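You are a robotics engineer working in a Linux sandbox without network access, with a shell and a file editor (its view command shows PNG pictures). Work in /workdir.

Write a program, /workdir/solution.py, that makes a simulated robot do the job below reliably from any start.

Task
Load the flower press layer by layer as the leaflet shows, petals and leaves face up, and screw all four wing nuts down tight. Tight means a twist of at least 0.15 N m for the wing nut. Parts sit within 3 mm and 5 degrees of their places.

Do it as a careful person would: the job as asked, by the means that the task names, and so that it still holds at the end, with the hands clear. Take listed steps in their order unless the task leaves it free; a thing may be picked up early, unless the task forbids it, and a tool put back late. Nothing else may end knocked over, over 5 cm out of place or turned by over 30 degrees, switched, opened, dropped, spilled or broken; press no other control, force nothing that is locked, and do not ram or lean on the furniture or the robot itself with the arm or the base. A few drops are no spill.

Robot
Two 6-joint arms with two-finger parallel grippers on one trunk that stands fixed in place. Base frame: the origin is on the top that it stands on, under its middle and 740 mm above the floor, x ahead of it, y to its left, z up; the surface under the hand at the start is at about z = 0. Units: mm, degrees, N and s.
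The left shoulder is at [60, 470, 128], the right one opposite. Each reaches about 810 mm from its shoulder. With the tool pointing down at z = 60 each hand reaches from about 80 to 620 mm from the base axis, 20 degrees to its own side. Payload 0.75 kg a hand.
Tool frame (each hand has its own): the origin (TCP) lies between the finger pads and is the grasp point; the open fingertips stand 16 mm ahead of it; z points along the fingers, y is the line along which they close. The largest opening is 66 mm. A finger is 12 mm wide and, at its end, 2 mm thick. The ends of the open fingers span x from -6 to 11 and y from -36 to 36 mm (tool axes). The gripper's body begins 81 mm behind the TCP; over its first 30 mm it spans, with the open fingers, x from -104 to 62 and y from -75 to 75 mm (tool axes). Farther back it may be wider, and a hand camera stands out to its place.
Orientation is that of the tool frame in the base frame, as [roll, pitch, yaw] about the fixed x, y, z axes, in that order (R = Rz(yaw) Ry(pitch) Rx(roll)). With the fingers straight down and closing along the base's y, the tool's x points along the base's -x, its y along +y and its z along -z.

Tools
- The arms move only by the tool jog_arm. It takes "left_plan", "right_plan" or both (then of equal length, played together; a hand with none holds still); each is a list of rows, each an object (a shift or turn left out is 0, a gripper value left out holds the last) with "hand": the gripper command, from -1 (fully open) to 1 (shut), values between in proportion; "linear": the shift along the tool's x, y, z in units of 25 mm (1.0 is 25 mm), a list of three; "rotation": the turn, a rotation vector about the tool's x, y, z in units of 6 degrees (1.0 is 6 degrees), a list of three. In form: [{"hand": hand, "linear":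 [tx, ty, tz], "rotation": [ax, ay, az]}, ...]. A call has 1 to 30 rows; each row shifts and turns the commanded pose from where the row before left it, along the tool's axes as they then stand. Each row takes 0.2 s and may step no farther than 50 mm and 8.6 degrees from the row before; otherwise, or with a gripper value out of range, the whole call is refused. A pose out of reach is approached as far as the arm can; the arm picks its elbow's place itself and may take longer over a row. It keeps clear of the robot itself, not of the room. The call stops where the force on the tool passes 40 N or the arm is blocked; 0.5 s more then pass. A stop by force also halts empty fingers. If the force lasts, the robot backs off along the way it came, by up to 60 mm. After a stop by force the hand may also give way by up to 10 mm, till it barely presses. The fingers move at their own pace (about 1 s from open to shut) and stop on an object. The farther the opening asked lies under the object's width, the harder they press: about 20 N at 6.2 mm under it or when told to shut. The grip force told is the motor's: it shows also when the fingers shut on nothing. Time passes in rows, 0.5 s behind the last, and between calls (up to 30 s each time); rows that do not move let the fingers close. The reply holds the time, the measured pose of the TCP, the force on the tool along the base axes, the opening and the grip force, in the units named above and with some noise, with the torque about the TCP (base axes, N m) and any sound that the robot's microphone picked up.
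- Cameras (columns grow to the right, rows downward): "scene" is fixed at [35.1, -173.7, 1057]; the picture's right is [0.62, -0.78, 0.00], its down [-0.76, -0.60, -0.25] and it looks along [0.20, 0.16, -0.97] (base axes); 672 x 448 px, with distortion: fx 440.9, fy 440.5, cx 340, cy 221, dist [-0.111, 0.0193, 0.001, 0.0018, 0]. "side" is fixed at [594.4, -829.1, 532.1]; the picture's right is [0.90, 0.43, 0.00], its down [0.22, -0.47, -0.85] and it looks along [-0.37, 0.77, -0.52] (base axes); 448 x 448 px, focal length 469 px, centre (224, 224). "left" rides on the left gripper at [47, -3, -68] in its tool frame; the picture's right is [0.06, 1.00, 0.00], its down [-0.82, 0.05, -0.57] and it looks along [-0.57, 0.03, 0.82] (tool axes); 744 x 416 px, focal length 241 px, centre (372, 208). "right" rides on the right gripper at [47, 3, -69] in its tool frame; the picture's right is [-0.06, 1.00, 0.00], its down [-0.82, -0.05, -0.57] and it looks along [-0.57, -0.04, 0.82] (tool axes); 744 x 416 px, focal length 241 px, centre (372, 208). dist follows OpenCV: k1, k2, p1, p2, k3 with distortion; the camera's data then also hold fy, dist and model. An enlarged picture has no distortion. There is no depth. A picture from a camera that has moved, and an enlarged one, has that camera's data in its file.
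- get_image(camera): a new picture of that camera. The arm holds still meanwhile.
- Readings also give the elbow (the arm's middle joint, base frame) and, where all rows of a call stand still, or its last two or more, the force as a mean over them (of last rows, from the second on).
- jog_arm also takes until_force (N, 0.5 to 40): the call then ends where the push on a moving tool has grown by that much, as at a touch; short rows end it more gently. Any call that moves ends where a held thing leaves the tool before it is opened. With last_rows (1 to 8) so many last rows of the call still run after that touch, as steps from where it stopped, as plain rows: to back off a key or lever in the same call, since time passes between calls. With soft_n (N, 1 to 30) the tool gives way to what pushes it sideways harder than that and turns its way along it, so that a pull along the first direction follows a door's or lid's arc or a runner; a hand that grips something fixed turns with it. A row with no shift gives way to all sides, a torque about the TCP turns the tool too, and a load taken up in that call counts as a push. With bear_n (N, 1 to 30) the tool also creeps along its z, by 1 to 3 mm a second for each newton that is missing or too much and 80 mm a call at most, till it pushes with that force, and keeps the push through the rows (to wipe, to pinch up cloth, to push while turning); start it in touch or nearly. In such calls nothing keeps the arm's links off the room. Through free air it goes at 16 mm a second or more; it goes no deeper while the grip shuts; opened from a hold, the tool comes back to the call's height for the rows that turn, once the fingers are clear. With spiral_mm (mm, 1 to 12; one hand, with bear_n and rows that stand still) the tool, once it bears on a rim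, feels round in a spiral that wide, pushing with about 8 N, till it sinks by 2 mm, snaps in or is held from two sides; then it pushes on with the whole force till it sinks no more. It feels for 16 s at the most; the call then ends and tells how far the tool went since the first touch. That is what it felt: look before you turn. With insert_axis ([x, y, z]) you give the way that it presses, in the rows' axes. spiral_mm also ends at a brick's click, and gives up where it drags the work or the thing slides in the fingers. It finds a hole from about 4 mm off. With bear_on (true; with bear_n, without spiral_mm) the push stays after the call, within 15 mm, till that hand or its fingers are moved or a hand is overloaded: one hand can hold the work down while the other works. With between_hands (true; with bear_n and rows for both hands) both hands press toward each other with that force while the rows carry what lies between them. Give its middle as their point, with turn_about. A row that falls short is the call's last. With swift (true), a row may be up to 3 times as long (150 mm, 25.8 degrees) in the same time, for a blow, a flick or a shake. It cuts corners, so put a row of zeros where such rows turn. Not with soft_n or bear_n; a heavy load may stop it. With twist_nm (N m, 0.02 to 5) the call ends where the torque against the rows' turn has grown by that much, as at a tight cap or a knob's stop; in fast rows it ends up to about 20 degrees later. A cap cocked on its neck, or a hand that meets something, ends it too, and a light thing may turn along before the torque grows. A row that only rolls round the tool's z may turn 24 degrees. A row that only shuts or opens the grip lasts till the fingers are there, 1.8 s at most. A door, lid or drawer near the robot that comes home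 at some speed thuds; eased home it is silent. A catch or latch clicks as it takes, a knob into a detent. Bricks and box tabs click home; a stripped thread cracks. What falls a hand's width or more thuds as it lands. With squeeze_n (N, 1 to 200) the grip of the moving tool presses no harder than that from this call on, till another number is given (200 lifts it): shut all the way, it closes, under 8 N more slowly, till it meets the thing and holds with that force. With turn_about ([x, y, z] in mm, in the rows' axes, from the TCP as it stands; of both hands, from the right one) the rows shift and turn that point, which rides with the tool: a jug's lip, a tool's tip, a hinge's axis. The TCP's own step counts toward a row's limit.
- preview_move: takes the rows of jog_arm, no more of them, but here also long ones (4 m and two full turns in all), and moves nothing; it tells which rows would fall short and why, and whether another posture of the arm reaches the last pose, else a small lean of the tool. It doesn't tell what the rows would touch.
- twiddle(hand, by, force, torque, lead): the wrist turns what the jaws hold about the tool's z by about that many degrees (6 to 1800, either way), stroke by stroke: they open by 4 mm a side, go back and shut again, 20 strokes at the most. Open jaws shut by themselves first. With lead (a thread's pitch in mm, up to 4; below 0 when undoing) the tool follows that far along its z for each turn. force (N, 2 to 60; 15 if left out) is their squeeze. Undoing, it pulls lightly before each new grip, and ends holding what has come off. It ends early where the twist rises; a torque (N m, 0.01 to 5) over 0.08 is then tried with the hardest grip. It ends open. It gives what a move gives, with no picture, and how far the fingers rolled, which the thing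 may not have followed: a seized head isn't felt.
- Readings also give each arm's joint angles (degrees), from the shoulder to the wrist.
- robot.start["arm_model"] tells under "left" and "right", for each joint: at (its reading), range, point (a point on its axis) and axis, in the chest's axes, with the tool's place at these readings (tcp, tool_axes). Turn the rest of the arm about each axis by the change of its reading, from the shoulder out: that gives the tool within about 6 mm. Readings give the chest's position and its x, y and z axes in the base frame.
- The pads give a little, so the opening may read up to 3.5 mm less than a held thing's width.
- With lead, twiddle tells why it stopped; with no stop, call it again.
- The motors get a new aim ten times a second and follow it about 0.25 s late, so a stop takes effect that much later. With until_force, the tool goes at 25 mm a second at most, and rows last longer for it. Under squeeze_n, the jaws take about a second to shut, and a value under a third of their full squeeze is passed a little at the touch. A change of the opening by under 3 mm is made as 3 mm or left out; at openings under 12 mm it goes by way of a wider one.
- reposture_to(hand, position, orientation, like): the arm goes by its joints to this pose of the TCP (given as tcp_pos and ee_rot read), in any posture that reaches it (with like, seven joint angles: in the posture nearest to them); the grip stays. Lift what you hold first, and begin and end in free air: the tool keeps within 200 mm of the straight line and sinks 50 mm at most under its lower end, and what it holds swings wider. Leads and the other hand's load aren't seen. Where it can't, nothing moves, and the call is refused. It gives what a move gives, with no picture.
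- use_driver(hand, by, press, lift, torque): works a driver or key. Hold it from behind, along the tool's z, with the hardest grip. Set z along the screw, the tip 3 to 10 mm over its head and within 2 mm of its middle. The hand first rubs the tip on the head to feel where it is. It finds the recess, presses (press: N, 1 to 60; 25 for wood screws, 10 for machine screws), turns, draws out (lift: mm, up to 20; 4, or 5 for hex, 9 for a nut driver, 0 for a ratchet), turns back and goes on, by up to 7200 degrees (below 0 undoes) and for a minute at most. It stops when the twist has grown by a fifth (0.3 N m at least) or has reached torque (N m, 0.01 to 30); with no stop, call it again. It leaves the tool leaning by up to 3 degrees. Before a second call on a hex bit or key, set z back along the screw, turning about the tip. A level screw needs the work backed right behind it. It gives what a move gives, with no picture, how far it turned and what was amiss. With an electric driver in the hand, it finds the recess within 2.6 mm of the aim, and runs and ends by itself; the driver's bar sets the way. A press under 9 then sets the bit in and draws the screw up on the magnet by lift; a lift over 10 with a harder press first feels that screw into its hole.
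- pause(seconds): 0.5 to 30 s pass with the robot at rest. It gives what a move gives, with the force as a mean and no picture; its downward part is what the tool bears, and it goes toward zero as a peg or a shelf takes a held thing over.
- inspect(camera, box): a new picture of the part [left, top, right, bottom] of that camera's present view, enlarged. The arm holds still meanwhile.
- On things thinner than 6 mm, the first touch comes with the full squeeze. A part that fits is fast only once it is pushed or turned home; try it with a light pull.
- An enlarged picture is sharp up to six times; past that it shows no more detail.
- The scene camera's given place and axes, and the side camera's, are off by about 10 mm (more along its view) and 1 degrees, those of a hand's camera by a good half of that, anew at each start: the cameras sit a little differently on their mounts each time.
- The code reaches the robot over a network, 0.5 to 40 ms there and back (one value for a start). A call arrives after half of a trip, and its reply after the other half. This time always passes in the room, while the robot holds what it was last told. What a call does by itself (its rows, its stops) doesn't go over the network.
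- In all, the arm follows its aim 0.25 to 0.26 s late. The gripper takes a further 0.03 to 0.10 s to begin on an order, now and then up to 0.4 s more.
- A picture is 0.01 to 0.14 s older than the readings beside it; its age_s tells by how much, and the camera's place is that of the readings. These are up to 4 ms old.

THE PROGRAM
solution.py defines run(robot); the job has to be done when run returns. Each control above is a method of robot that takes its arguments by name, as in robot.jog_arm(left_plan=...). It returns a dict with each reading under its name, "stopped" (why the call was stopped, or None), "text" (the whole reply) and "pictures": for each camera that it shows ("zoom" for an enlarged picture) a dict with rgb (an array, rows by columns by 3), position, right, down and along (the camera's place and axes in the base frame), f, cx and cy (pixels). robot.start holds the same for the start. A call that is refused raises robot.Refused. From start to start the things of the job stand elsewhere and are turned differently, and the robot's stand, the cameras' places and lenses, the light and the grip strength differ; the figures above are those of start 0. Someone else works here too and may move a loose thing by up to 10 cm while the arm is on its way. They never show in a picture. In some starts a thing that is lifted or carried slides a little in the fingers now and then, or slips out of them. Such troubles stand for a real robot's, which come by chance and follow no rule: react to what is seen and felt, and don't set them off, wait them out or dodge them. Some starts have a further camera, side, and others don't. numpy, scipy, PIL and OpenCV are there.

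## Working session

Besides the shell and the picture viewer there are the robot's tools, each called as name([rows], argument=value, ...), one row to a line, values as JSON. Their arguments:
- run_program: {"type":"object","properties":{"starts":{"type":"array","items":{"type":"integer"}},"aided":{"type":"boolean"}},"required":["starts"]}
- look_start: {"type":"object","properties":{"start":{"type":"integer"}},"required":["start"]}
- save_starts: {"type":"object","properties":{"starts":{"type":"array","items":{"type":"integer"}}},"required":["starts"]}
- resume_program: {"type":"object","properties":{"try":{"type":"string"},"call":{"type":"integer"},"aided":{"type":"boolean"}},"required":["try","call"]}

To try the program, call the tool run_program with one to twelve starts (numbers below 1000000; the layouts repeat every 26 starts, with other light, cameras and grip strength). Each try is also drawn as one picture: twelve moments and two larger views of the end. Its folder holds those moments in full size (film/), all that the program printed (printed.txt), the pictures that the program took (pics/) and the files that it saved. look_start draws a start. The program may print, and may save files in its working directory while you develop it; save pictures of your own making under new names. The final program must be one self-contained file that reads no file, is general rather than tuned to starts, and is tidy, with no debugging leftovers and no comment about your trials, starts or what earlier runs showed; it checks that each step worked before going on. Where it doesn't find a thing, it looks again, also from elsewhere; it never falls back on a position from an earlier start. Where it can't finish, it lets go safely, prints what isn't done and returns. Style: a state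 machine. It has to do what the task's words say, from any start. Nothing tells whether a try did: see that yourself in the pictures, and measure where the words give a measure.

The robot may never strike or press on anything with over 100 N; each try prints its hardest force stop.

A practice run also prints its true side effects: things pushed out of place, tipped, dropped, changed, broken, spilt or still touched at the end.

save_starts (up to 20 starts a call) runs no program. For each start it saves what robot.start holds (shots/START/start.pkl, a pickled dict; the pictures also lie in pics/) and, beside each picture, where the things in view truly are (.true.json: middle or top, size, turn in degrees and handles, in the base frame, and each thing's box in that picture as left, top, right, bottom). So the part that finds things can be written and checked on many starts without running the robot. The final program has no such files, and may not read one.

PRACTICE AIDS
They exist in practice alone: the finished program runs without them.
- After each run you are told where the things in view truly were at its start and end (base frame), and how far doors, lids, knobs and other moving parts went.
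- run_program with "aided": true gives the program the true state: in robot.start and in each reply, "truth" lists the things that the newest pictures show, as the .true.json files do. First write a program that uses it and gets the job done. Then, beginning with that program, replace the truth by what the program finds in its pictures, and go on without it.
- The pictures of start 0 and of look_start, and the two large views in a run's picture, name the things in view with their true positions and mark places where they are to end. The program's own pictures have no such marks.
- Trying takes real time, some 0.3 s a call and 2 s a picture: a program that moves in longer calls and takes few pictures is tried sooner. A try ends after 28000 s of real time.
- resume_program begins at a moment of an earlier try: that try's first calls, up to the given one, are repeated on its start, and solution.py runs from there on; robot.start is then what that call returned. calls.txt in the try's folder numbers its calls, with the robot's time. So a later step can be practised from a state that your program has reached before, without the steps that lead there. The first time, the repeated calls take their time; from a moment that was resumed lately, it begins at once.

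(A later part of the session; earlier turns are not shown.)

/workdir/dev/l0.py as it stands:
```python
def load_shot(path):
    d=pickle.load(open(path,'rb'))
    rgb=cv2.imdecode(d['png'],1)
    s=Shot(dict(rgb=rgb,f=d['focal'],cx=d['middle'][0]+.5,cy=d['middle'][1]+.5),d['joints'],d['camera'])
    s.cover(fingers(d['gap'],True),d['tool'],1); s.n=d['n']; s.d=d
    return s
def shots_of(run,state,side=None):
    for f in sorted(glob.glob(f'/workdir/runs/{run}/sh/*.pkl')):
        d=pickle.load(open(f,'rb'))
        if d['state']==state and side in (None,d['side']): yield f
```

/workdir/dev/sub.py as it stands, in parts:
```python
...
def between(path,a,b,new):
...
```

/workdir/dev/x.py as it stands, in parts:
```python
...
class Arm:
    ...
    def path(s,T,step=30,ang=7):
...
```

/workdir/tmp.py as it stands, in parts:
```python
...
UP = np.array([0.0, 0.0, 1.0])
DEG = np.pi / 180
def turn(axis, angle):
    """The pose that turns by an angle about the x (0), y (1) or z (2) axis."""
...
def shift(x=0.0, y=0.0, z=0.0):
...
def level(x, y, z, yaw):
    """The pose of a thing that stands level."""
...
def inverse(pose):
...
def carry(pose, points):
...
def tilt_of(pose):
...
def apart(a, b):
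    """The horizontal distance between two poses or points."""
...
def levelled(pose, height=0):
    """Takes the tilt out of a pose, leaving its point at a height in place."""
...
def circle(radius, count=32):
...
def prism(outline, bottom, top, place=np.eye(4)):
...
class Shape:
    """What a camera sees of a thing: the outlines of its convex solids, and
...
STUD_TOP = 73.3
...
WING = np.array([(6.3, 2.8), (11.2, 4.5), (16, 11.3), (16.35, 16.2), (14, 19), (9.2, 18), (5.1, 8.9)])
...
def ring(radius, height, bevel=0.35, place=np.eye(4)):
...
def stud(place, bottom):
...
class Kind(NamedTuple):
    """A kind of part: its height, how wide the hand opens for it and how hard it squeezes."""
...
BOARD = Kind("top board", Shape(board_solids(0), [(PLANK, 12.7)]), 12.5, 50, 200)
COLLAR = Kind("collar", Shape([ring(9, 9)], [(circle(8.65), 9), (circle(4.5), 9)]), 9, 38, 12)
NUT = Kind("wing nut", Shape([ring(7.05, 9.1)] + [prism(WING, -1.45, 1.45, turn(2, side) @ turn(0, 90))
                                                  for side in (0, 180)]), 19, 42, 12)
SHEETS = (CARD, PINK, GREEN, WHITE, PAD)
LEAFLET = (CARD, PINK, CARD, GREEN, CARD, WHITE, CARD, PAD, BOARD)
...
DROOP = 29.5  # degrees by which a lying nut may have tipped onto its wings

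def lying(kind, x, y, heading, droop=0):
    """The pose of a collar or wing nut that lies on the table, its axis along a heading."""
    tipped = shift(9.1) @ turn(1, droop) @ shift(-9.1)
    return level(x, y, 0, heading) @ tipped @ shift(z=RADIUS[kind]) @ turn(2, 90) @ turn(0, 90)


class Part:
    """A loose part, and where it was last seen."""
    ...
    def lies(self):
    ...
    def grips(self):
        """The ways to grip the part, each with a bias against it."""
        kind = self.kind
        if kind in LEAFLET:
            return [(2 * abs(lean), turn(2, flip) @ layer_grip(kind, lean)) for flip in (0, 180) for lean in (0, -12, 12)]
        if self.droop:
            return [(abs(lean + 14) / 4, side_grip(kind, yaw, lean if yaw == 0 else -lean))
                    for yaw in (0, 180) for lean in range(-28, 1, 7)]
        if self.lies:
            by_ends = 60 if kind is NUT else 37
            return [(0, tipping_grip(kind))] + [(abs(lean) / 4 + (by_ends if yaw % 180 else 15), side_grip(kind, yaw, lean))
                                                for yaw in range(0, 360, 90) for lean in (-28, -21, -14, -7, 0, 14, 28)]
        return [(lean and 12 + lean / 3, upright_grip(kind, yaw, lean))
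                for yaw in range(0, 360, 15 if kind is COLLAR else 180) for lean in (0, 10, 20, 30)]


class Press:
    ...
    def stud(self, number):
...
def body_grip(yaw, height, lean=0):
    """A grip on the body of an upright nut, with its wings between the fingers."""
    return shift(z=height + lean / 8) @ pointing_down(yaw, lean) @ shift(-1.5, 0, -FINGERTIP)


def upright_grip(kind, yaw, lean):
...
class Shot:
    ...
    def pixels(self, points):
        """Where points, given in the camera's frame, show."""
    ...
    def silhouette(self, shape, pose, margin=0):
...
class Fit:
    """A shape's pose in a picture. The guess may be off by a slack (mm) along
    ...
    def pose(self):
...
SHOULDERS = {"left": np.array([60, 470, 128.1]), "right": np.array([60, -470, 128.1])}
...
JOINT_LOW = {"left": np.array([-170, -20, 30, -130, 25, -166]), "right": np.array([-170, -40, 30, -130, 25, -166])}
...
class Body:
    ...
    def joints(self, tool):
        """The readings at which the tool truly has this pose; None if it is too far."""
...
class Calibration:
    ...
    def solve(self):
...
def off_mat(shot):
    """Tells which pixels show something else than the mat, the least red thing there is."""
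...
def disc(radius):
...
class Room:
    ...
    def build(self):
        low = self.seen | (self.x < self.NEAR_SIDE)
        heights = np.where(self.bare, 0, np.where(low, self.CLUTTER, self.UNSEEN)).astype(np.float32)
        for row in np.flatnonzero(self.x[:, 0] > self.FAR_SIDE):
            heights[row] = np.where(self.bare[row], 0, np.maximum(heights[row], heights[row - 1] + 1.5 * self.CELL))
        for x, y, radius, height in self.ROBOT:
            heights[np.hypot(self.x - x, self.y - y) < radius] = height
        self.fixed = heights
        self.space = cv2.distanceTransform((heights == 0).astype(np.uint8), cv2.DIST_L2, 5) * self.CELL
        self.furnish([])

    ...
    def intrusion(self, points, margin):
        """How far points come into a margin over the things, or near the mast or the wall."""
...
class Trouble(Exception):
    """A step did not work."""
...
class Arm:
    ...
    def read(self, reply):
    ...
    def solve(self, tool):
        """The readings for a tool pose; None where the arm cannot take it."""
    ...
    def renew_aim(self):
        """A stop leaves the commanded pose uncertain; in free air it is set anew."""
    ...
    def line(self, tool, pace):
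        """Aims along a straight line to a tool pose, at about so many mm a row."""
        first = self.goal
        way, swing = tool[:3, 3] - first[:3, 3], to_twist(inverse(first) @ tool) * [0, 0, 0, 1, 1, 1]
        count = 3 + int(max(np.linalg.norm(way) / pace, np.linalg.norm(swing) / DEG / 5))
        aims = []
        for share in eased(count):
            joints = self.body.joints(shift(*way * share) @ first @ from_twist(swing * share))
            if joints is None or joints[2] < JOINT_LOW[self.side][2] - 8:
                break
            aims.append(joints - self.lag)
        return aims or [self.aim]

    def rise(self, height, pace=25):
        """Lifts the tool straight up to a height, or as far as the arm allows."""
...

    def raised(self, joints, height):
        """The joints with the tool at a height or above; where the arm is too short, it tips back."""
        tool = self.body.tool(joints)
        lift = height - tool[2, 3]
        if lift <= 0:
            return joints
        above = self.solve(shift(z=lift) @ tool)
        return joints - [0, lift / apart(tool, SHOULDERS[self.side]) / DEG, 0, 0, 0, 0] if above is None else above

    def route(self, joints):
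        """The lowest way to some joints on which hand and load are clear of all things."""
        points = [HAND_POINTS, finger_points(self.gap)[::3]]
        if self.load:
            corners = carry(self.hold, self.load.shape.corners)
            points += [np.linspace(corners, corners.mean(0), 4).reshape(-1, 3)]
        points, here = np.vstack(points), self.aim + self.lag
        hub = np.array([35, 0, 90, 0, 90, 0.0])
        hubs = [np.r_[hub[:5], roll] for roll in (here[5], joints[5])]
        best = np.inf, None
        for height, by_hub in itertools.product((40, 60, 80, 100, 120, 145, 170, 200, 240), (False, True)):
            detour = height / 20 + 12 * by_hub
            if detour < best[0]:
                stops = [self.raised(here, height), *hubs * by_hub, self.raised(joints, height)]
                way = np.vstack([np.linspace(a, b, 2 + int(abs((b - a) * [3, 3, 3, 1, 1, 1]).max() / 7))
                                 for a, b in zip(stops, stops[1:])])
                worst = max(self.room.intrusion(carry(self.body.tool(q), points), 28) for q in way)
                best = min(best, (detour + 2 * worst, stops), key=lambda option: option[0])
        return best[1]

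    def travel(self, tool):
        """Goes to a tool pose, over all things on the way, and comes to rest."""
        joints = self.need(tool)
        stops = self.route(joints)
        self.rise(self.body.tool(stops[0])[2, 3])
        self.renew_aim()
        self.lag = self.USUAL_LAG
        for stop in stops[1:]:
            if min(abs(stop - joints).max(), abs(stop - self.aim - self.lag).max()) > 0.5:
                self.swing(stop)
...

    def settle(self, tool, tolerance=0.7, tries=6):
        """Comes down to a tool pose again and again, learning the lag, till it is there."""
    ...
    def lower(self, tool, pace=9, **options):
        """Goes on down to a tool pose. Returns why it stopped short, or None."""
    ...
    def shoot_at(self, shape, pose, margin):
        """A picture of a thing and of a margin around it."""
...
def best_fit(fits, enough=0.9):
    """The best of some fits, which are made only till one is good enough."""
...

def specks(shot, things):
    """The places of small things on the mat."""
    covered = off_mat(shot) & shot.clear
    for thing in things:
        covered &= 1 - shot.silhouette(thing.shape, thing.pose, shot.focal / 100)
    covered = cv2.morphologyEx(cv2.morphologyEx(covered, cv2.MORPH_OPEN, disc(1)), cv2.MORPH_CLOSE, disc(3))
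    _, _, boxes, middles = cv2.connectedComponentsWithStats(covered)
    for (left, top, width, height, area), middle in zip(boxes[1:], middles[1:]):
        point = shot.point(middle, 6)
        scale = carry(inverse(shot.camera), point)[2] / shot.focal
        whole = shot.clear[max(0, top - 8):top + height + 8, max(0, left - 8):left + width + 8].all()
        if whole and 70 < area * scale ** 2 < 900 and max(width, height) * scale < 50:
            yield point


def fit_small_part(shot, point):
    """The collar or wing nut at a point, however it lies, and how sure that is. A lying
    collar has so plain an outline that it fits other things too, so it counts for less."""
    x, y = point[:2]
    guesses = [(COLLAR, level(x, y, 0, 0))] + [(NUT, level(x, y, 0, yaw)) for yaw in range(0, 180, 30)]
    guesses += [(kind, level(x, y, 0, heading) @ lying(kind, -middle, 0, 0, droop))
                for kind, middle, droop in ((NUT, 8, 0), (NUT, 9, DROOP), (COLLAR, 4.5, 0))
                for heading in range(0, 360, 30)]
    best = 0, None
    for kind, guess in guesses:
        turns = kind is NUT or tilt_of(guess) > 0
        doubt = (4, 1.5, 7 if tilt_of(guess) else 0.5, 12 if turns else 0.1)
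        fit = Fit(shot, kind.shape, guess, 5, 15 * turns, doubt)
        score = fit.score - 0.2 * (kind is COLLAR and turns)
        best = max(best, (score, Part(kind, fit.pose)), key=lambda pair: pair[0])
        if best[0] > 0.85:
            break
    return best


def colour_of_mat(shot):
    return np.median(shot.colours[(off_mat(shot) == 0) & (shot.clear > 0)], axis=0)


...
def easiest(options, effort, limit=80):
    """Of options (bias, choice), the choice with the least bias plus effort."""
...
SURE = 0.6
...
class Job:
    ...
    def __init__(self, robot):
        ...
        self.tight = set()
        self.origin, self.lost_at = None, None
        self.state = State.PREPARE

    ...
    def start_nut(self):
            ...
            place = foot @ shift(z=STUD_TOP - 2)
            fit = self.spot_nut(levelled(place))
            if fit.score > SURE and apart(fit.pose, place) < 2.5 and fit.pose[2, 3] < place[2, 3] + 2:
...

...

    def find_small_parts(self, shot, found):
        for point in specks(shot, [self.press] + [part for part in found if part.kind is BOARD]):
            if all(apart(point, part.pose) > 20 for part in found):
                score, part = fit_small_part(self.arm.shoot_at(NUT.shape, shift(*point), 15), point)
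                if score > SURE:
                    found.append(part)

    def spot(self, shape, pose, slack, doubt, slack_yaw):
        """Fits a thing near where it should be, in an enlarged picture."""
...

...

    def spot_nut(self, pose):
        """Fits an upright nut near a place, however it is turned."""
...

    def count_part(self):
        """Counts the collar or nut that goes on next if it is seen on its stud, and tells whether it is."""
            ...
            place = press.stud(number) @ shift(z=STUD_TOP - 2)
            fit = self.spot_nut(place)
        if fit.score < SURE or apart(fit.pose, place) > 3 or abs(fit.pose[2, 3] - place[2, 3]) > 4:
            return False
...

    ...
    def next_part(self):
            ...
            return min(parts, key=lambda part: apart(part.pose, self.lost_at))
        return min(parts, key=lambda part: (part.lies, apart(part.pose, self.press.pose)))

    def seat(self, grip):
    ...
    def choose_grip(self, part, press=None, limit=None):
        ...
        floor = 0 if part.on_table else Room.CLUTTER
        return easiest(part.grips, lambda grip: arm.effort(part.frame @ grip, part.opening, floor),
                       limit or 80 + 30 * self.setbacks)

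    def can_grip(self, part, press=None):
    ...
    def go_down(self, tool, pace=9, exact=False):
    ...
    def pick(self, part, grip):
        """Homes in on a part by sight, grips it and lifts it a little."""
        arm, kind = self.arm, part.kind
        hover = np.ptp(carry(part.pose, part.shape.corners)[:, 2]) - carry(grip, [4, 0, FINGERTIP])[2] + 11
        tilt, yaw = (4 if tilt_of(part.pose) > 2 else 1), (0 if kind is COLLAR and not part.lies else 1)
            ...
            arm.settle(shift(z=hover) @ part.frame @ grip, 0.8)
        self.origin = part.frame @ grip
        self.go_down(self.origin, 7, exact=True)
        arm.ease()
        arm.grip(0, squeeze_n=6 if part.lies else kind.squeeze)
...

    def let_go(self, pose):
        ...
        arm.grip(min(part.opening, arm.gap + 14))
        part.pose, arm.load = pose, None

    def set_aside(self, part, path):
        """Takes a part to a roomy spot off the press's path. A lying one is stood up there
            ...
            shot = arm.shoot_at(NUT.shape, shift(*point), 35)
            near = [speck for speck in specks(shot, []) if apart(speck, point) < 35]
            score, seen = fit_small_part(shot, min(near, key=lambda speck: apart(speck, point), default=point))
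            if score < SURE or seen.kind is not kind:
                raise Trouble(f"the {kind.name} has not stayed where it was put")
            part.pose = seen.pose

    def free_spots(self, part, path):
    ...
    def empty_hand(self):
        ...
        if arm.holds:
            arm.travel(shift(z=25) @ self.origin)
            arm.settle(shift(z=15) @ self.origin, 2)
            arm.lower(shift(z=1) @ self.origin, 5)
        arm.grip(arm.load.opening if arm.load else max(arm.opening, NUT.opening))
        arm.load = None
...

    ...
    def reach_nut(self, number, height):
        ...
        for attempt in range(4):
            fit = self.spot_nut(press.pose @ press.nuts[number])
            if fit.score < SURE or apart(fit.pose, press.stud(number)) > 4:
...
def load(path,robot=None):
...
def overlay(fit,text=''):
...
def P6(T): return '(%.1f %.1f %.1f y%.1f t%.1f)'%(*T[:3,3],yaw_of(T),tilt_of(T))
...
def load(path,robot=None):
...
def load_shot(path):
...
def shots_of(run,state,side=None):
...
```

View /workdir/v/a.jpg

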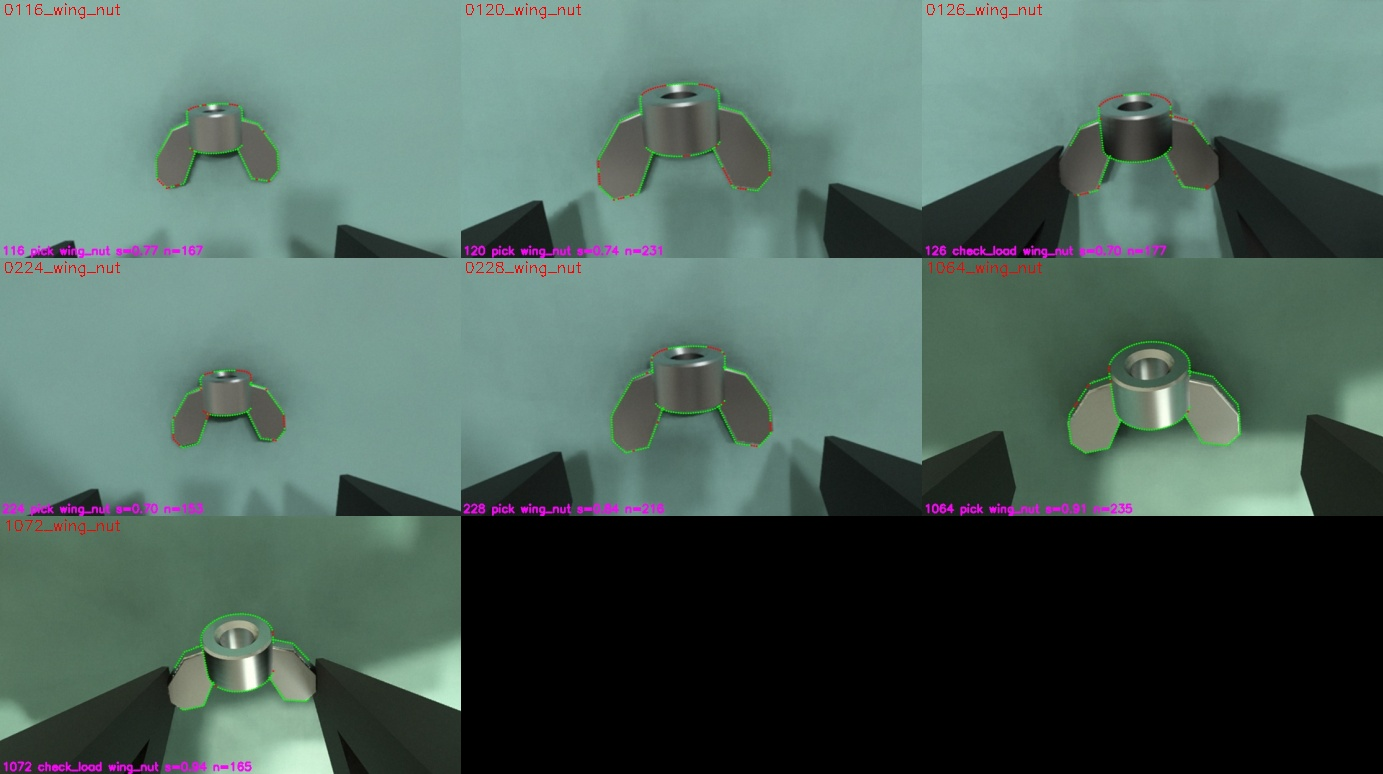

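```bash
cd /workdir && cat > dev/t1.py <<'EOF'
import re
out={'collar':[],'nut':[]}
S0=NUT.shape; S1=Shape(S0.solids,[(circle(6.75),9.1),(circle(3.9),9.1)])
sc=[]
for run in sorted(glob.glob('/workdir/runs/048_*'))+sorted(glob.glob('/workdir/runs/046_*')):
    tr=open(run+'/trace.txt').read(); best={}
    for m in re.finditer(r'\[(\d+)\] fit_small_part (\w+) s=([\d.]+) n=(\d+) \(([-\d.]+) ([-\d.]+) ([-\d.]+) y([-\d.]+) t([-\d.]+)',tr):
        sco=float(m[3])-0.2*(m[2]=='collar' and float(m[9])>45)
        if sco>best.get(int(m[1]),(0,))[0]: best[int(m[1])]=(sco,m[2],np.array([float(m[5]),float(m[6]),float(m[7])]),float(m[9]))
    for n,(sco,k,p,t) in best.items():
        s=load_shot(f'{run}/sh/{n:04d}.pkl')
        if s.d['state']!='SURVEY': continue
        mat=colour_of_mat(s); c=np.array(s.clear.shape)//2
        pix=s.pixels(carry(inverse(s.camera),[p+[0,0,3]]))[0]; r=22*s.focal/carry(inverse(s.camera),p)[2]
        yy,xx=np.indices(s.clear.shape); m=(off_mat(s)>0)&(np.hypot(xx-pix[0],yy-pix[1])<r)&(s.clear>0)
        if m.sum()<10: continue
        col=s.colours[m]-mat; y=np.percentile(col[:,1]-col[:,2],70); 
        out['collar' if k=='collar' else 'nut'].append((sco,y,np.median(col[:,0]-col[:,1])))
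        if sco<0.6: print(run[-11:],n,k,'%.2f'%sco,p,t,'yellow %.2f'%y)
for k,r in out.items():
    r=np.array(r); r=r[r[:,0]>0.6]; print(k,len(r),np.percentile(r[:,1],[0,1,5,50,95,99,100]),np.percentile(r[:,2],[0,5,50,95,100]))
EOF
cat solution.py dev/l0.py dev/room.py dev/t1.py > tmp.py && python3 tmp.py
```

```text
048_start12 833 wing_nut 0.54 [ 372.9 -411.2   -0.1] 0.1 yellow 0.02
048_start12 837 wing_nut 0.51 [ 369.9 -403.7   -0. ] 0.0 yellow 0.01
/048_start2 927 wing_nut 0.33 [312.4  -1.6   7.1] 90.8 yellow 0.28
/048_start2 1085 wing_nut 0.27 [279.   19.2  10.5] 119.2 yellow 0.24
/048_start2 1089 wing_nut 0.22 [281.7  12.   10.6] 120.2 yellow 0.24
/048_start2 1092 wing_nut 0.34 [321.5 -32.7  10.6] 120.7 yellow 0.29
/048_start2 1093 wing_nut 0.35 [312.2   0.2  10.4] 118.9 yellow 0.28
/048_start2 1253 wing_nut 0.25 [299.4  20.1   6.9] 87.8 yellow 0.02
/048_start2 1258 wing_nut 0.38 [312.7  -4.7  10.6] 124.2 yellow 0.26
048_start22 45 collar 0.59 [ 278.2 -439.     0.1] 0.1 yellow 0.95
048_start22 127 collar 0.59 [ 278.4 -439.5    0.2] 0.0 yellow 0.95
048_start23 742 wing_nut 0.56 [ 308.8 -548.6    7. ] 91.1 yellow 0.05
048_start23 758 wing_nut 0.58 [ 309.2 -547.2    7. ] 87.5 yellow 0.04
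048_start23 1187 wing_nut 0.36 [315.9   4.2   7. ] 87.3 yellow 0.26
048_start23 1190 wing_nut 0.38 [336.6  -2.9  10.6] 120.9 yellow 0.24
048_start25 38 collar 0.53 [493.  -67.3   8.6] 87.0 yellow 0.95
048_start25 246 collar 0.47 [492.5 -66.5   8.8] 88.8 yellow 0.94
048_start25 250 collar 0.57 [501.8 -65.7  -0.5] 0.1 yellow 0.94
048_start25 262 collar 0.54 [ 265.7 -395.9    0.2] 0.0 yellow 0.91
/048_start7 1063 wing_nut 0.36 [289.5   1.1   7.1] 89.7 yellow 0.26
/048_start7 1067 wing_nut 0.34 [298.3 -15.3   7.1] 89.0 yellow 0.26
/048_start7 1448 wing_nut 0.31 [316.5  -7.8   7. ] 92.4 yellow 0.04
/048_start7 1451 wing_nut 0.34 [317.8 -23.8  10.7] 121.1 yellow 0.25
/048_start7 1482 wing_nut 0.29 [310.2  -1.2   7.1] 90.2 yellow 0.18
/048_start7 1485 wing_nut 0.37 [278.5  31.8   7.1] 91.7 yellow 0.21
/048_start7 1486 wing_nut 0.33 [319.9 -21.3   7.1] 90.9 yellow 0.27
/048_start7 1517 wing_nut 0.48 [315.3 -63.5   6.9] 90.9 yellow 0.30
/048_start7 1518 wing_nut 0.41 [317.6 -36.3  10.5] 123.3 yellow 0.30
/048_start7 1531 wing_nut 0.37 [334.2 -19.3   7. ] 89.8 yellow 0.27
/046_start2 50 collar 0.57 [ 179.4 -254.     8.7] 101.6 yellow 0.95
/046_start3 1100 wing_nut 0.33 [ 314.4 -149.3   10.6] 118.6 yellow 0.18
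/046_start7 921 wing_nut 0.33 [265.1  19.9   7.1] 90.1 yellow 0.22
/046_start7 924 wing_nut 0.33 [218.7  43.4  10.6] 118.1 yellow 0.06
/046_start7 959 wing_nut 0.38 [234.2  27.4   7.1] 91.7 yellow 0.24
/046_start7 960 wing_nut 0.33 [272.6   0.4   7.1] 90.5 yellow 0.27
/046_start7 982 wing_nut 0.33 [199.1  52.4   0. ] 0.1 yellow 0.24
/046_start7 985 wing_nut 0.35 [228.8  26.6  10.7] 117.8 yellow 0.20
/046_start7 1000 wing_nut 0.44 [287.8   2.8  10.5] 120.3 yellow 0.28
/046_start7 1010 wing_nut 0.31 [278.1  17.4   7. ] 88.2 yellow 0.21
/046_start7 1013 wing_nut 0.44 [222.9  37.7  10.6] 121.6 yellow 0.22
/046_start7 1014 wing_nut 0.43 [270.6   2.    7.1] 84.4 yellow 0.26
collar 178 [0.21 0.69 0.86 0.95 0.97 0.98 0.98] [0.22 0.37 0.47 0.5  0.51]
nut 220 [-0.04 -0.03 -0.02  0.01  0.03  0.04  0.04] [0.17 0.21 0.25 0.28 0.29]
```

```bash
cd /workdir && cat > dev/t1.py <<'EOF'
k=0
for run,n,p in (('048_start25',38,(501,-66)),('048_start25',246,(501,-66)),('048_start25',250,(501,-66)),('048_start25',262,(265.7,-395.9)),('048_start22',45,(278.2,-439)),('046_start2',50,(183,-256))):
    s=load_shot(f'/workdir/runs/{run}/sh/{n:04d}.pkl')
    q=[x for x in specks(s,[])]; print(q)
    f=Fit(s,COLLAR.shape,level(*p,0,0),5,0,(4,1.5,.5,.1))
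    c=s.pixels(carry(f.view,[[0,0,4]]))[0].astype(int); im=overlay(f)
    raw=s.rgb[...,::-1]
    cv2.imwrite(f'/tmp/o_{k}.jpg',cv2.resize(np.hstack([x[c[1]-60:c[1]+60,c[0]-60:c[0]+60] for x in (raw,im)]),None,fx=2,fy=2)); k+=1; print(f.score,P6(f.pose))
EOF
cat solution.py dev/l0.py dev/room.py dev/t1.py > tmp.py && python3 tmp.py;python3 dev/m.py v/a.jpg 3 1 /tmp/o_{0,1,2,3,4,5}.jpg
```

```text
[array([500.82, -67.16,   6.  ])]
0.6837345625129714 (502.6 -66.8 -1.0 y-0.0 t0.2)
[array([500.15, -66.53,   6.  ])]
0.5525220249912862 (501.2 -66.3 -0.6 y-0.0 t0.1)
[array([453.18, -99.87,   6.  ]), array([500.97, -65.78,   6.  ])]
0.5771547550714017 (501.9 -65.7 -0.5 y0.0 t0.1)
[array([ 265.78, -396.09,    6.  ])]
0.5467888401834043 (265.7 -395.9 0.2 y-0.0 t0.0)
[array([ 278.28, -439.12,    6.  ])]
0.6024381467938652 (278.2 -439.0 0.1 y0.0 t0.1)
[array([ 184.99, -256.02,    6.  ])]
0.7822859113554295 (186.5 -256.6 -0.9 y0.0 t0.2)
```

View /workdir/v/a.jpg

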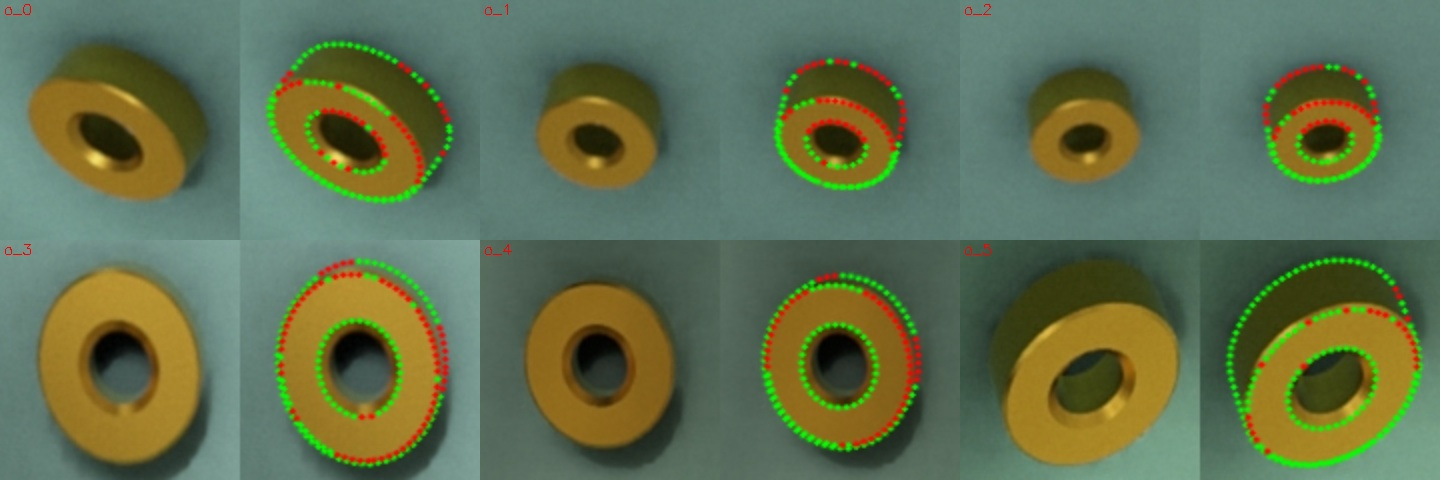

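```bash
cd /workdir && cat > dev/t1.py <<'EOF'
import re
cases=[]
for run in sorted(glob.glob('/workdir/runs/048_*')):
    tr=open(run+'/trace.txt').read()
    for m in re.finditer(r'\[(\d+)\] (\w+) collar s=([\d.]+) n=(\d+) \(([-\d.]+) ([-\d.]+) ([-\d.]+) y([-\d.]+) t([-\d.]+)',tr):
        if float(m[3])>0.53 and float(m[9])<5: cases.append((m[2],load_shot(f'{run}/sh/{int(m[1]):04d}.pkl'),level(float(m[5]),float(m[6]),float(m[7]),0)))
cases=cases[::2]
for bev,r1,z1,r2 in ((.35,8.65,9,4.5),(.35,8.95,8.7,4.5),(.35,8.85,8.85,4.5),(.35,8.85,8.85,4.3),(.35,8.95,8.7,4.3),(.2,8.95,8.8,4.4),(.35,8.95,8.7,4.7)):
    sh=Shape([ring(9,9,bev)],[(circle(r1),z1),(circle(r2),9)]); r={}
    for who,s,p in cases:
        f=Fit(s,sh,p,1.5,0,(2,1.5,.5,.1)); r.setdefault(who,[]).append((f.score,f.pose[2,3]))
    print(bev,r1,z1,r2,*[f"{k}:{np.percentile(np.array(v)[:,0],[0,10,50])}" for k,v in r.items()],np.median(np.array(r['pick'])[:,1]))
EOF
cat solution.py dev/l0.py dev/room.py dev/t1.py > tmp.py && python3 tmp.py
```

```text
0.35 8.65 9 4.5 fit_small_part:[0.68 0.72 0.79] pick:[0.7  0.75 0.89] check_load:[0.78 0.94 0.97] count_part:[0.91 0.91 0.94] 1.1324029405506124
0.35 8.95 8.7 4.5 fit_small_part:[0.64 0.84 0.91] pick:[0.83 0.92 0.97] check_load:[0.77 0.89 0.97] count_part:[0.92 0.92 0.94] 1.1766675714410582
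0.35 8.85 8.85 4.5 fit_small_part:[0.64 0.81 0.86] pick:[0.83 0.88 0.94] check_load:[0.77 0.85 0.92] count_part:[0.87 0.88 0.89] 1.3291623223458657
0.35 8.85 8.85 4.3 fit_small_part:[0.6  0.76 0.86] pick:[0.79 0.89 0.94] check_load:[0.72 0.84 0.9 ] count_part:[0.86 0.87 0.91] 1.6807332008879854
0.35 8.95 8.7 4.3 fit_small_part:[0.67 0.84 0.9 ] pick:[0.85 0.92 0.95] check_load:[0.73 0.88 0.93] count_part:[0.92 0.93 0.94] 1.2253072631686308
0.2 8.95 8.8 4.4 fit_small_part:[0.62 0.69 0.91] pick:[0.85 0.9  0.97] check_load:[0.74 0.88 0.95] count_part:[0.92 0.93 0.93] 0.9527568415245256
0.35 8.95 8.7 4.7 fit_small_part:[0.64 0.76 0.85] pick:[0.8  0.84 0.91] check_load:[0.78 0.85 0.91] count_part:[0.82 0.85 0.91] 1.176285250425785
```

```bash
cd /workdir && cat > /tmp/e3.py <<'EOF'
import sys; sys.path.insert(0,'dev'); from sub import *
sub('b_things.py',
'[(circle(8.65), 9), (circle(4.5), 9)]','[(circle(8.95), 8.7), (circle(4.5), 9)]',
'''NUT = Kind("wing nut", Shape([ring(7.05, 9.1)] + [prism(WING, -1.45, 1.45, turn(2, side) @ turn(0, 90))
                                                  for side in (0, 180)]), 19, 42, 12)
''','''WINGS = [prism(WING, -1.45, 1.45, turn(2, side) @ turn(0, 90)) for side in (0, 180)]
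NUT = Kind("wing nut", Shape([ring(7.05, 9.1)] + WINGS, [(circle(6.75), 9.1), (circle(3.9), 9.1)]), 19, 42, 12)
''',
'''        return [(lean and 12 + lean / 3, upright_grip(kind, yaw, lean))
                for yaw in range(0, 360, 15 if kind is COLLAR else 180) for lean in (0, 10, 20, 30)]
''','''        return [(lean and 12 + abs(lean) / 3, upright_grip(kind, yaw, lean))
                for yaw in range(0, 360, 15 if kind is COLLAR else 180) for lean in range(30, -31, -10)]
''',
'shift(z=height + lean / 8)','shift(z=height + max(lean / 8, -lean / 24))')
sub('e_a_room.py',
'heights[np.hypot(self.x - x, self.y - y) < radius] = height','heights[(np.hypot(self.x - x, self.y - y) < radius) & ~self.bare] = height')
sub('e_b_arm.py',
'if joints is None or joints[2] < JOINT_LOW[self.side][2] - 8:','if joints is None or (joints < JOINT_LOW[self.side] - 7)[1:3].any():',
'''                worst = max(self.room.intrusion(carry(self.body.tool(q), points), 28) for q in way)
                best = min(best, (detour + 2 * worst, stops), key=lambda option: option[0])
''','''                risk = sum(self.room.intrusion(carry(self.body.tool(q), points), 28) for q in way)
                best = min(best, (detour + risk / 2, stops), key=lambda option: option[0])
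''',
'''        self.rise(self.body.tool(stops[0])[2, 3])
        self.renew_aim()
        self.lag = self.USUAL_LAG
        for stop in stops[1:]:
''','''        height = self.body.tool(stops[0])[2, 3]
        self.rise(height)
        self.renew_aim()
        self.lag = self.USUAL_LAG
        for stop in stops[int(self.tool[2, 3] > height - 15):]:
''')
between('e_b_arm.py','    def raised(self, joints, height):','    def route(self, joints):','''    def raised(self, joints, height):
        """The joints with the tool at a height or above. Where the arm cannot take it
        straight up, it goes toward the middle of the arm's reach, or the arm tips back."""
        tool = self.body.tool(joints)
        lift, reach = height - tool[2, 3], apart(tool, SHOULDERS[self.side])
        if lift <= 0:
            return joints
        inward = (tool[:3, 3] - SHOULDERS[self.side]) * [1, 1, 0] * (330 / reach - 1)
        options = (self.solve(shift(*UP * lift + inward * share) @ tool) for share in (0, 0.15, 0.3, 0.5))
        tipped = np.maximum(joints - [0, lift / reach / DEG, 0, 0, 0, 0], JOINT_LOW[self.side])
        return next((option for option in options if option is not None), tipped)

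''')
between('f_find.py','def specks(shot, things):','def colour_of_mat(shot):','''def specks(shot, things):
    """The kinds and places of small things on the mat: collars are of brass, wing nuts of steel."""
    covered = off_mat(shot) & shot.clear
    for thing in things:
        covered &= 1 - shot.silhouette(thing.shape, thing.pose, shot.focal / 100)
    covered = cv2.morphologyEx(cv2.morphologyEx(covered, cv2.MORPH_OPEN, disc(1)), cv2.MORPH_CLOSE, disc(3))
    count, labels, boxes, middles = cv2.connectedComponentsWithStats(covered)
    yellowness = (shot.colours - colour_of_mat(shot)) @ [0, 1, -1]
    for label in range(1, count):
        left, top, width, height, area = boxes[label]
        point = shot.point(middles[label], 6)
        scale = carry(inverse(shot.camera), point)[2] / shot.focal
        whole = shot.clear[max(0, top - 8):top + height + 8, max(0, left - 8):left + width + 8].all()
        if whole and 70 < area * scale ** 2 < 900 and max(width, height) * scale < 50:
            yellow = np.percentile(yellowness[labels == label], 70)
            if not 0.15 < yellow < 0.5:
                yield COLLAR if yellow > 0.3 else NUT, point


def fit_small_part(shot, kind, point):
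    """Fits a collar or wing nut at a point, however it lies. A lying collar has so
    plain an outline that it fits a standing one too, so it counts for less."""
    def attempt(guess):
        turns = kind is NUT or tilt_of(guess) > 0
        doubt = (4, 1.5, 7 if tilt_of(guess) else 0.5, 12 if turns else 0.1)
        fit = Fit(shot, kind.shape, shift(*point[:2]) @ guess, 5, 15 * turns, doubt)
        fit.score -= 0.2 * (kind is COLLAR and turns)
        return fit

    rests = [(8, 0), (9, DROOP)] if kind is NUT else [(4.5, 0)]
    guesses = [turn(2, yaw) for yaw in range(0, 180, 30 if kind is NUT else 180)]
    guesses += [turn(2, heading) @ lying(kind, -middle, droop) for middle, droop in rests for heading in range(0, 360, 30)]
    return best_fit(map(attempt, guesses), 0.85)


''')
sub('b_things.py','''def lying(kind, x, y, heading, droop=0):
    """The pose of a collar or wing nut that lies on the table, its axis along a heading."""
    tipped = shift(9.1) @ turn(1, droop) @ shift(-9.1)
    return level(x, y, 0, heading) @ tipped @''','''def lying(kind, x, droop):
    """The pose of a collar or wing nut that lies on the table along the x axis."""
    tipped = shift(9.1) @ turn(1, droop) @ shift(-9.1)
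    return shift(x) @ tipped @''')
between('h_job.py','    def find_small_parts(self, shot, found):','    def spot(self, shape','''    def find_small_parts(self, shot, found):
        for kind, point in specks(shot, [self.press] + [part for part in found if part.kind is BOARD]):
            if all(apart(point, part.pose) > 20 for part in found):
                fit = fit_small_part(self.arm.shoot_at(NUT.shape, shift(*point), 15), kind, point)
                if fit.score > 0.5:
                    found.append(Part(kind, fit.pose))

''')
between('h_job.py','    def spot_nut(self, pose):','    def count_part(self):','''    def spot_nut(self, number):
        """Fits the nut on a stud, however it is turned. Till it is run down, it may sit aslant."""
        press, foot = self.press, self.press.stud(number)
        down = number in press.nuts and number not in press.loose
        heights = np.linspace(press.top + COLLAR.height + 0.5, STUD_TOP - 2, 3)[::1 if down else -1]
        shot = self.arm.shoot_at(NUT.shape, foot @ shift(z=heights[1]), 10)
        return best_fit((Fit(shot, NUT.shape, foot @ level(0, 0, z, yaw), 3, 10, (2, 1, 0.5 if down else 5, 10))
                         for z in heights for yaw in range(0, 180, 20)), 0.85)

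''')
sub('h_job.py',
'fit = self.spot_nut(levelled(place))','fit = self.spot_nut(number)',
'            fit = self.spot_nut(place)\n','            fit = self.spot_nut(number)\n',
'fit = self.spot_nut(press.pose @ press.nuts[number])','fit = self.spot_nut(number)',
'''            near = [speck for speck in specks(shot, []) if apart(speck, point) < 35]
            score, seen = fit_small_part(shot, min(near, key=lambda speck: apart(speck, point), default=point))
            if score < SURE or seen.kind is not kind:
                raise Trouble(f"the {kind.name} has not stayed where it was put")
            part.pose = seen.pose
''','''            near = [speck for seen, speck in specks(shot, []) if seen is kind and apart(speck, point) < 35]
            fit = best_fit((fit_small_part(shot, kind, place) for place in [point] + near), 0.75)
            if fit.score < SURE:
                raise Trouble(f"the {kind.name} has not stayed where it was put")
            part.pose = fit.pose
''',
'self.origin, self.lost_at = None, None','self.attempts, self.lost_at = [], None',
'''        return min(parts, key=lambda part: (part.lies, apart(part.pose, self.press.pose)))
''','''        return min(parts, key=lambda part: (sum(apart(tool, part.pose) < 30 for tool in self.attempts),
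                                            part.lies, apart(part.pose, self.press.pose)))
''',
'''        return easiest(part.grips, lambda grip: arm.effort(part.frame @ grip, part.opening, floor),
                       limit or 80 + 30 * self.setbacks)
''','''
        def effort(grip):
            tool = part.frame @ grip
            failed = sum(apart(tool, other) < 20 and abs(tool - other)[:3, :3].max() < 0.15 for other in self.attempts)
            return arm.effort(tool, part.opening, floor) + 30 * failed

        return easiest(part.grips, effort, limit or 80 + 30 * self.setbacks)
''',
'''        """Homes in on a part by sight, grips it and lifts it a little."""
        arm, kind = self.arm, part.kind
''','''        """Homes in on a part by sight, grips it and lifts it a little. The tool's pose
        is kept among the attempts till the part has been delivered."""
        arm, kind = self.arm, part.kind
        self.attempts.append(part.frame @ grip)
''',
'''        self.origin = part.frame @ grip
        self.go_down(self.origin, 7, exact=True)
''','''        self.attempts[-1] = part.frame @ grip
        self.go_down(self.attempts[-1], 7, exact=True)
''',
'''        part.pose, arm.load = pose, None
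''','''        part.pose, arm.load = pose, None
        self.attempts.pop()
''',
'''            arm.travel(shift(z=25) @ self.origin)
            arm.settle(shift(z=15) @ self.origin, 2)
            arm.lower(shift(z=1) @ self.origin, 5)
''','''            origin = self.attempts[-1]
            arm.travel(shift(z=25) @ origin)
            arm.settle(shift(z=15) @ origin, 2)
            arm.lower(shift(z=1) @ origin, 5)
''')
EOF
python3 /tmp/e3.py && cat >> dev/hook.py <<'EOF'
def OLD(job,trouble=0):
    job.attempts=[job.origin] if job.arm.load else []
    job.troubles[job.press.progress]=trouble
EOF
./mk.sh; cat > dev/t1.py <<'EOF'
import re
# surveys offline: specks + fits in the zooms that were taken
n_ok=0;low=[];res={}
for run in sorted(glob.glob('/workdir/runs/048_*')):
    name=os.path.basename(run); sts=sorted(glob.glob(run+'/st/*.pkl'))
    for f in shots_of(name,'SURVEY','right'):
        s=load_shot(f)
        if s.d['box'] is not None:
            job=load([x for x in sts if int(os.path.basename(x)[:4])<s.n][-1]); sp=list(specks(s,[job.press])); continue
        c=s.point(np.flip(s.clear.shape)/2,6)
        near=[x for x in sp if apart(x[1],c)<25]
        tr=[t for t in s.d['truth'] or [] if t['name'] in('collar','wing nut') and apart(np.array(t['centre']),c)<25 and t['centre'][2]<20]
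        if not near:
            if tr: print('no speck',name,s.n,tr[0]['name'])
            continue
        kind,point=min(near,key=lambda x:apart(x[1],c))
        fit=fit_small_part(s,kind,point)
        if tr and all(t['name']!=kind.name for t in tr): print('wrong kind',name,s.n)
        res.setdefault((kind.name,round(tilt_of(fit.pose)/30)),[]).append(fit.score)
        if fit.score<0.6: print('low',name,s.n,kind.name,'%.2f'%fit.score,P6(fit.pose),[t['centre'] for t in tr])
for k,v in res.items(): print(k,len(v),np.percentile(v,[0,10,50]))
for run,n,p in (('048_start7',1054,(309,-396)),('048_start2',912,(118,-188)),('048_start2',1243,(298.6,-217.4)),('048_start22',104,(311,-532))):
    s=load_shot(f'/workdir/runs/{run}/sh/{n:04d}.pkl'); f=fit_small_part(s,NUT,np.array(p)); print(run,n,f.score,P6(f.pose))
EOF
cat solution.py dev/l0.py dev/room.py dev/t1.py > tmp.py && time python3 tmp.py
```

```text
2229 solution.py
low 048_start12 837 wing nut 0.50 (369.8 -404.8 -0.0 y-5.0 t0.0) [[381.0, -408.0, 10.0]]
low 048_start2 1085 wing nut 0.29 (279.0 18.9 10.6 y65.0 t116.6) []
low 048_start2 1089 wing nut 0.23 (281.8 12.0 10.6 y76.0 t121.3) []
low 048_start2 1253 wing nut 0.23 (281.2 21.9 10.5 y29.7 t119.8) []
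low 048_start23 742 wing nut 0.57 (308.9 -548.6 6.8 y111.3 t92.1) [[318.0, -541.0, 7.0]]
low 048_start23 1187 wing nut 0.39 (320.5 8.6 7.0 y51.1 t89.8) []
low 048_start23 1190 wing nut 0.40 (336.6 -3.0 10.6 y14.5 t122.0) []
low 048_start7 1063 wing nut 0.36 (306.1 -0.3 7.0 y-87.3 t84.9) []
low 048_start7 1067 wing nut 0.38 (315.3 -16.2 7.1 y-97.7 t84.4) []
low 048_start7 1448 wing nut 0.30 (303.2 -4.6 10.7 y59.7 t117.8) []
low 048_start7 1482 wing nut 0.28 (313.0 -0.3 6.9 y-93.5 t86.2) []
low 048_start7 1485 wing nut 0.37 (277.4 31.4 7.1 y50.6 t91.4) []
no speck 048_start9 57 collar
wrong kind 048_start9 131
low 048_start9 131 wing nut 0.32 (99.0 -278.4 0.1 y136.4 t0.1) [[96.0, -283.0, 5.0]]
('wing nut', 3) 124 [0.28 0.67 0.82]
('collar', 0) 125 [0.63 0.78 0.91]
('wing nut', 4) 13 [0.23 0.25 0.72]
('wing nut', 0) 21 [0.32 0.64 0.76]
048_start7 1054 0.9149454809917096 (306.9 -397.1 0.6 y-24.7 t0.1)
048_start2 912 0.9164761410497514 (113.8 -187.1 0.4 y73.5 t0.2)
048_start2 1243 0.936240232892659 (296.9 -219.0 -0.8 y43.1 t0.1)
048_start22 104 0.8904594847192611 (309.9 -530.9 -0.1 y133.7 t0.1)
real	1m10.872s
user	2m14.332s
sys	0m2.227s
```

```bash
cd /workdir; ls; ls runs | tail -20; wc -l src/*.py; cat mk.sh
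```

```text
__pycache__
a2.py
a3.py
dev
lay.py
mk.sh
mont.py
pics
runs
shots
solution.py
src
start0
t.sh
t1.py
t2.py
t3.py
t4.py
t5.py
t6.py
t7.py
t8.py
t9.py
tmp.py
tr.py
v
045_start7
046_start0
046_start2
046_start3
046_start4
046_start5
046_start7
047_start2
048_start0
048_start12
048_start15
048_start2
048_start22
048_start23
048_start25
048_start3
048_start4
048_start5
048_start7
048_start9
  148 src/a_geometry.py
  247 src/b_things.py
  175 src/c_shot.py
  152 src/d_kin.py
   86 src/e_a_room.py
  280 src/e_b_arm.py
  134 src/f_find.py
  110 src/g_plan.py
  769 src/h_job.py
 2101 total
#!/bin/bash
# usage: mk.sh [python lines appended]   |  mk.sh final
cd /workdir
if [ "$1" = final ]; then cat src/*.py > solution.py; else (cat src/*.py dev/h.py dev/hook.py; for l in "$@"; do echo "$l"; done) > solution.py; fi
python3 -m py_compile solution.py && wc -l solution.py
```

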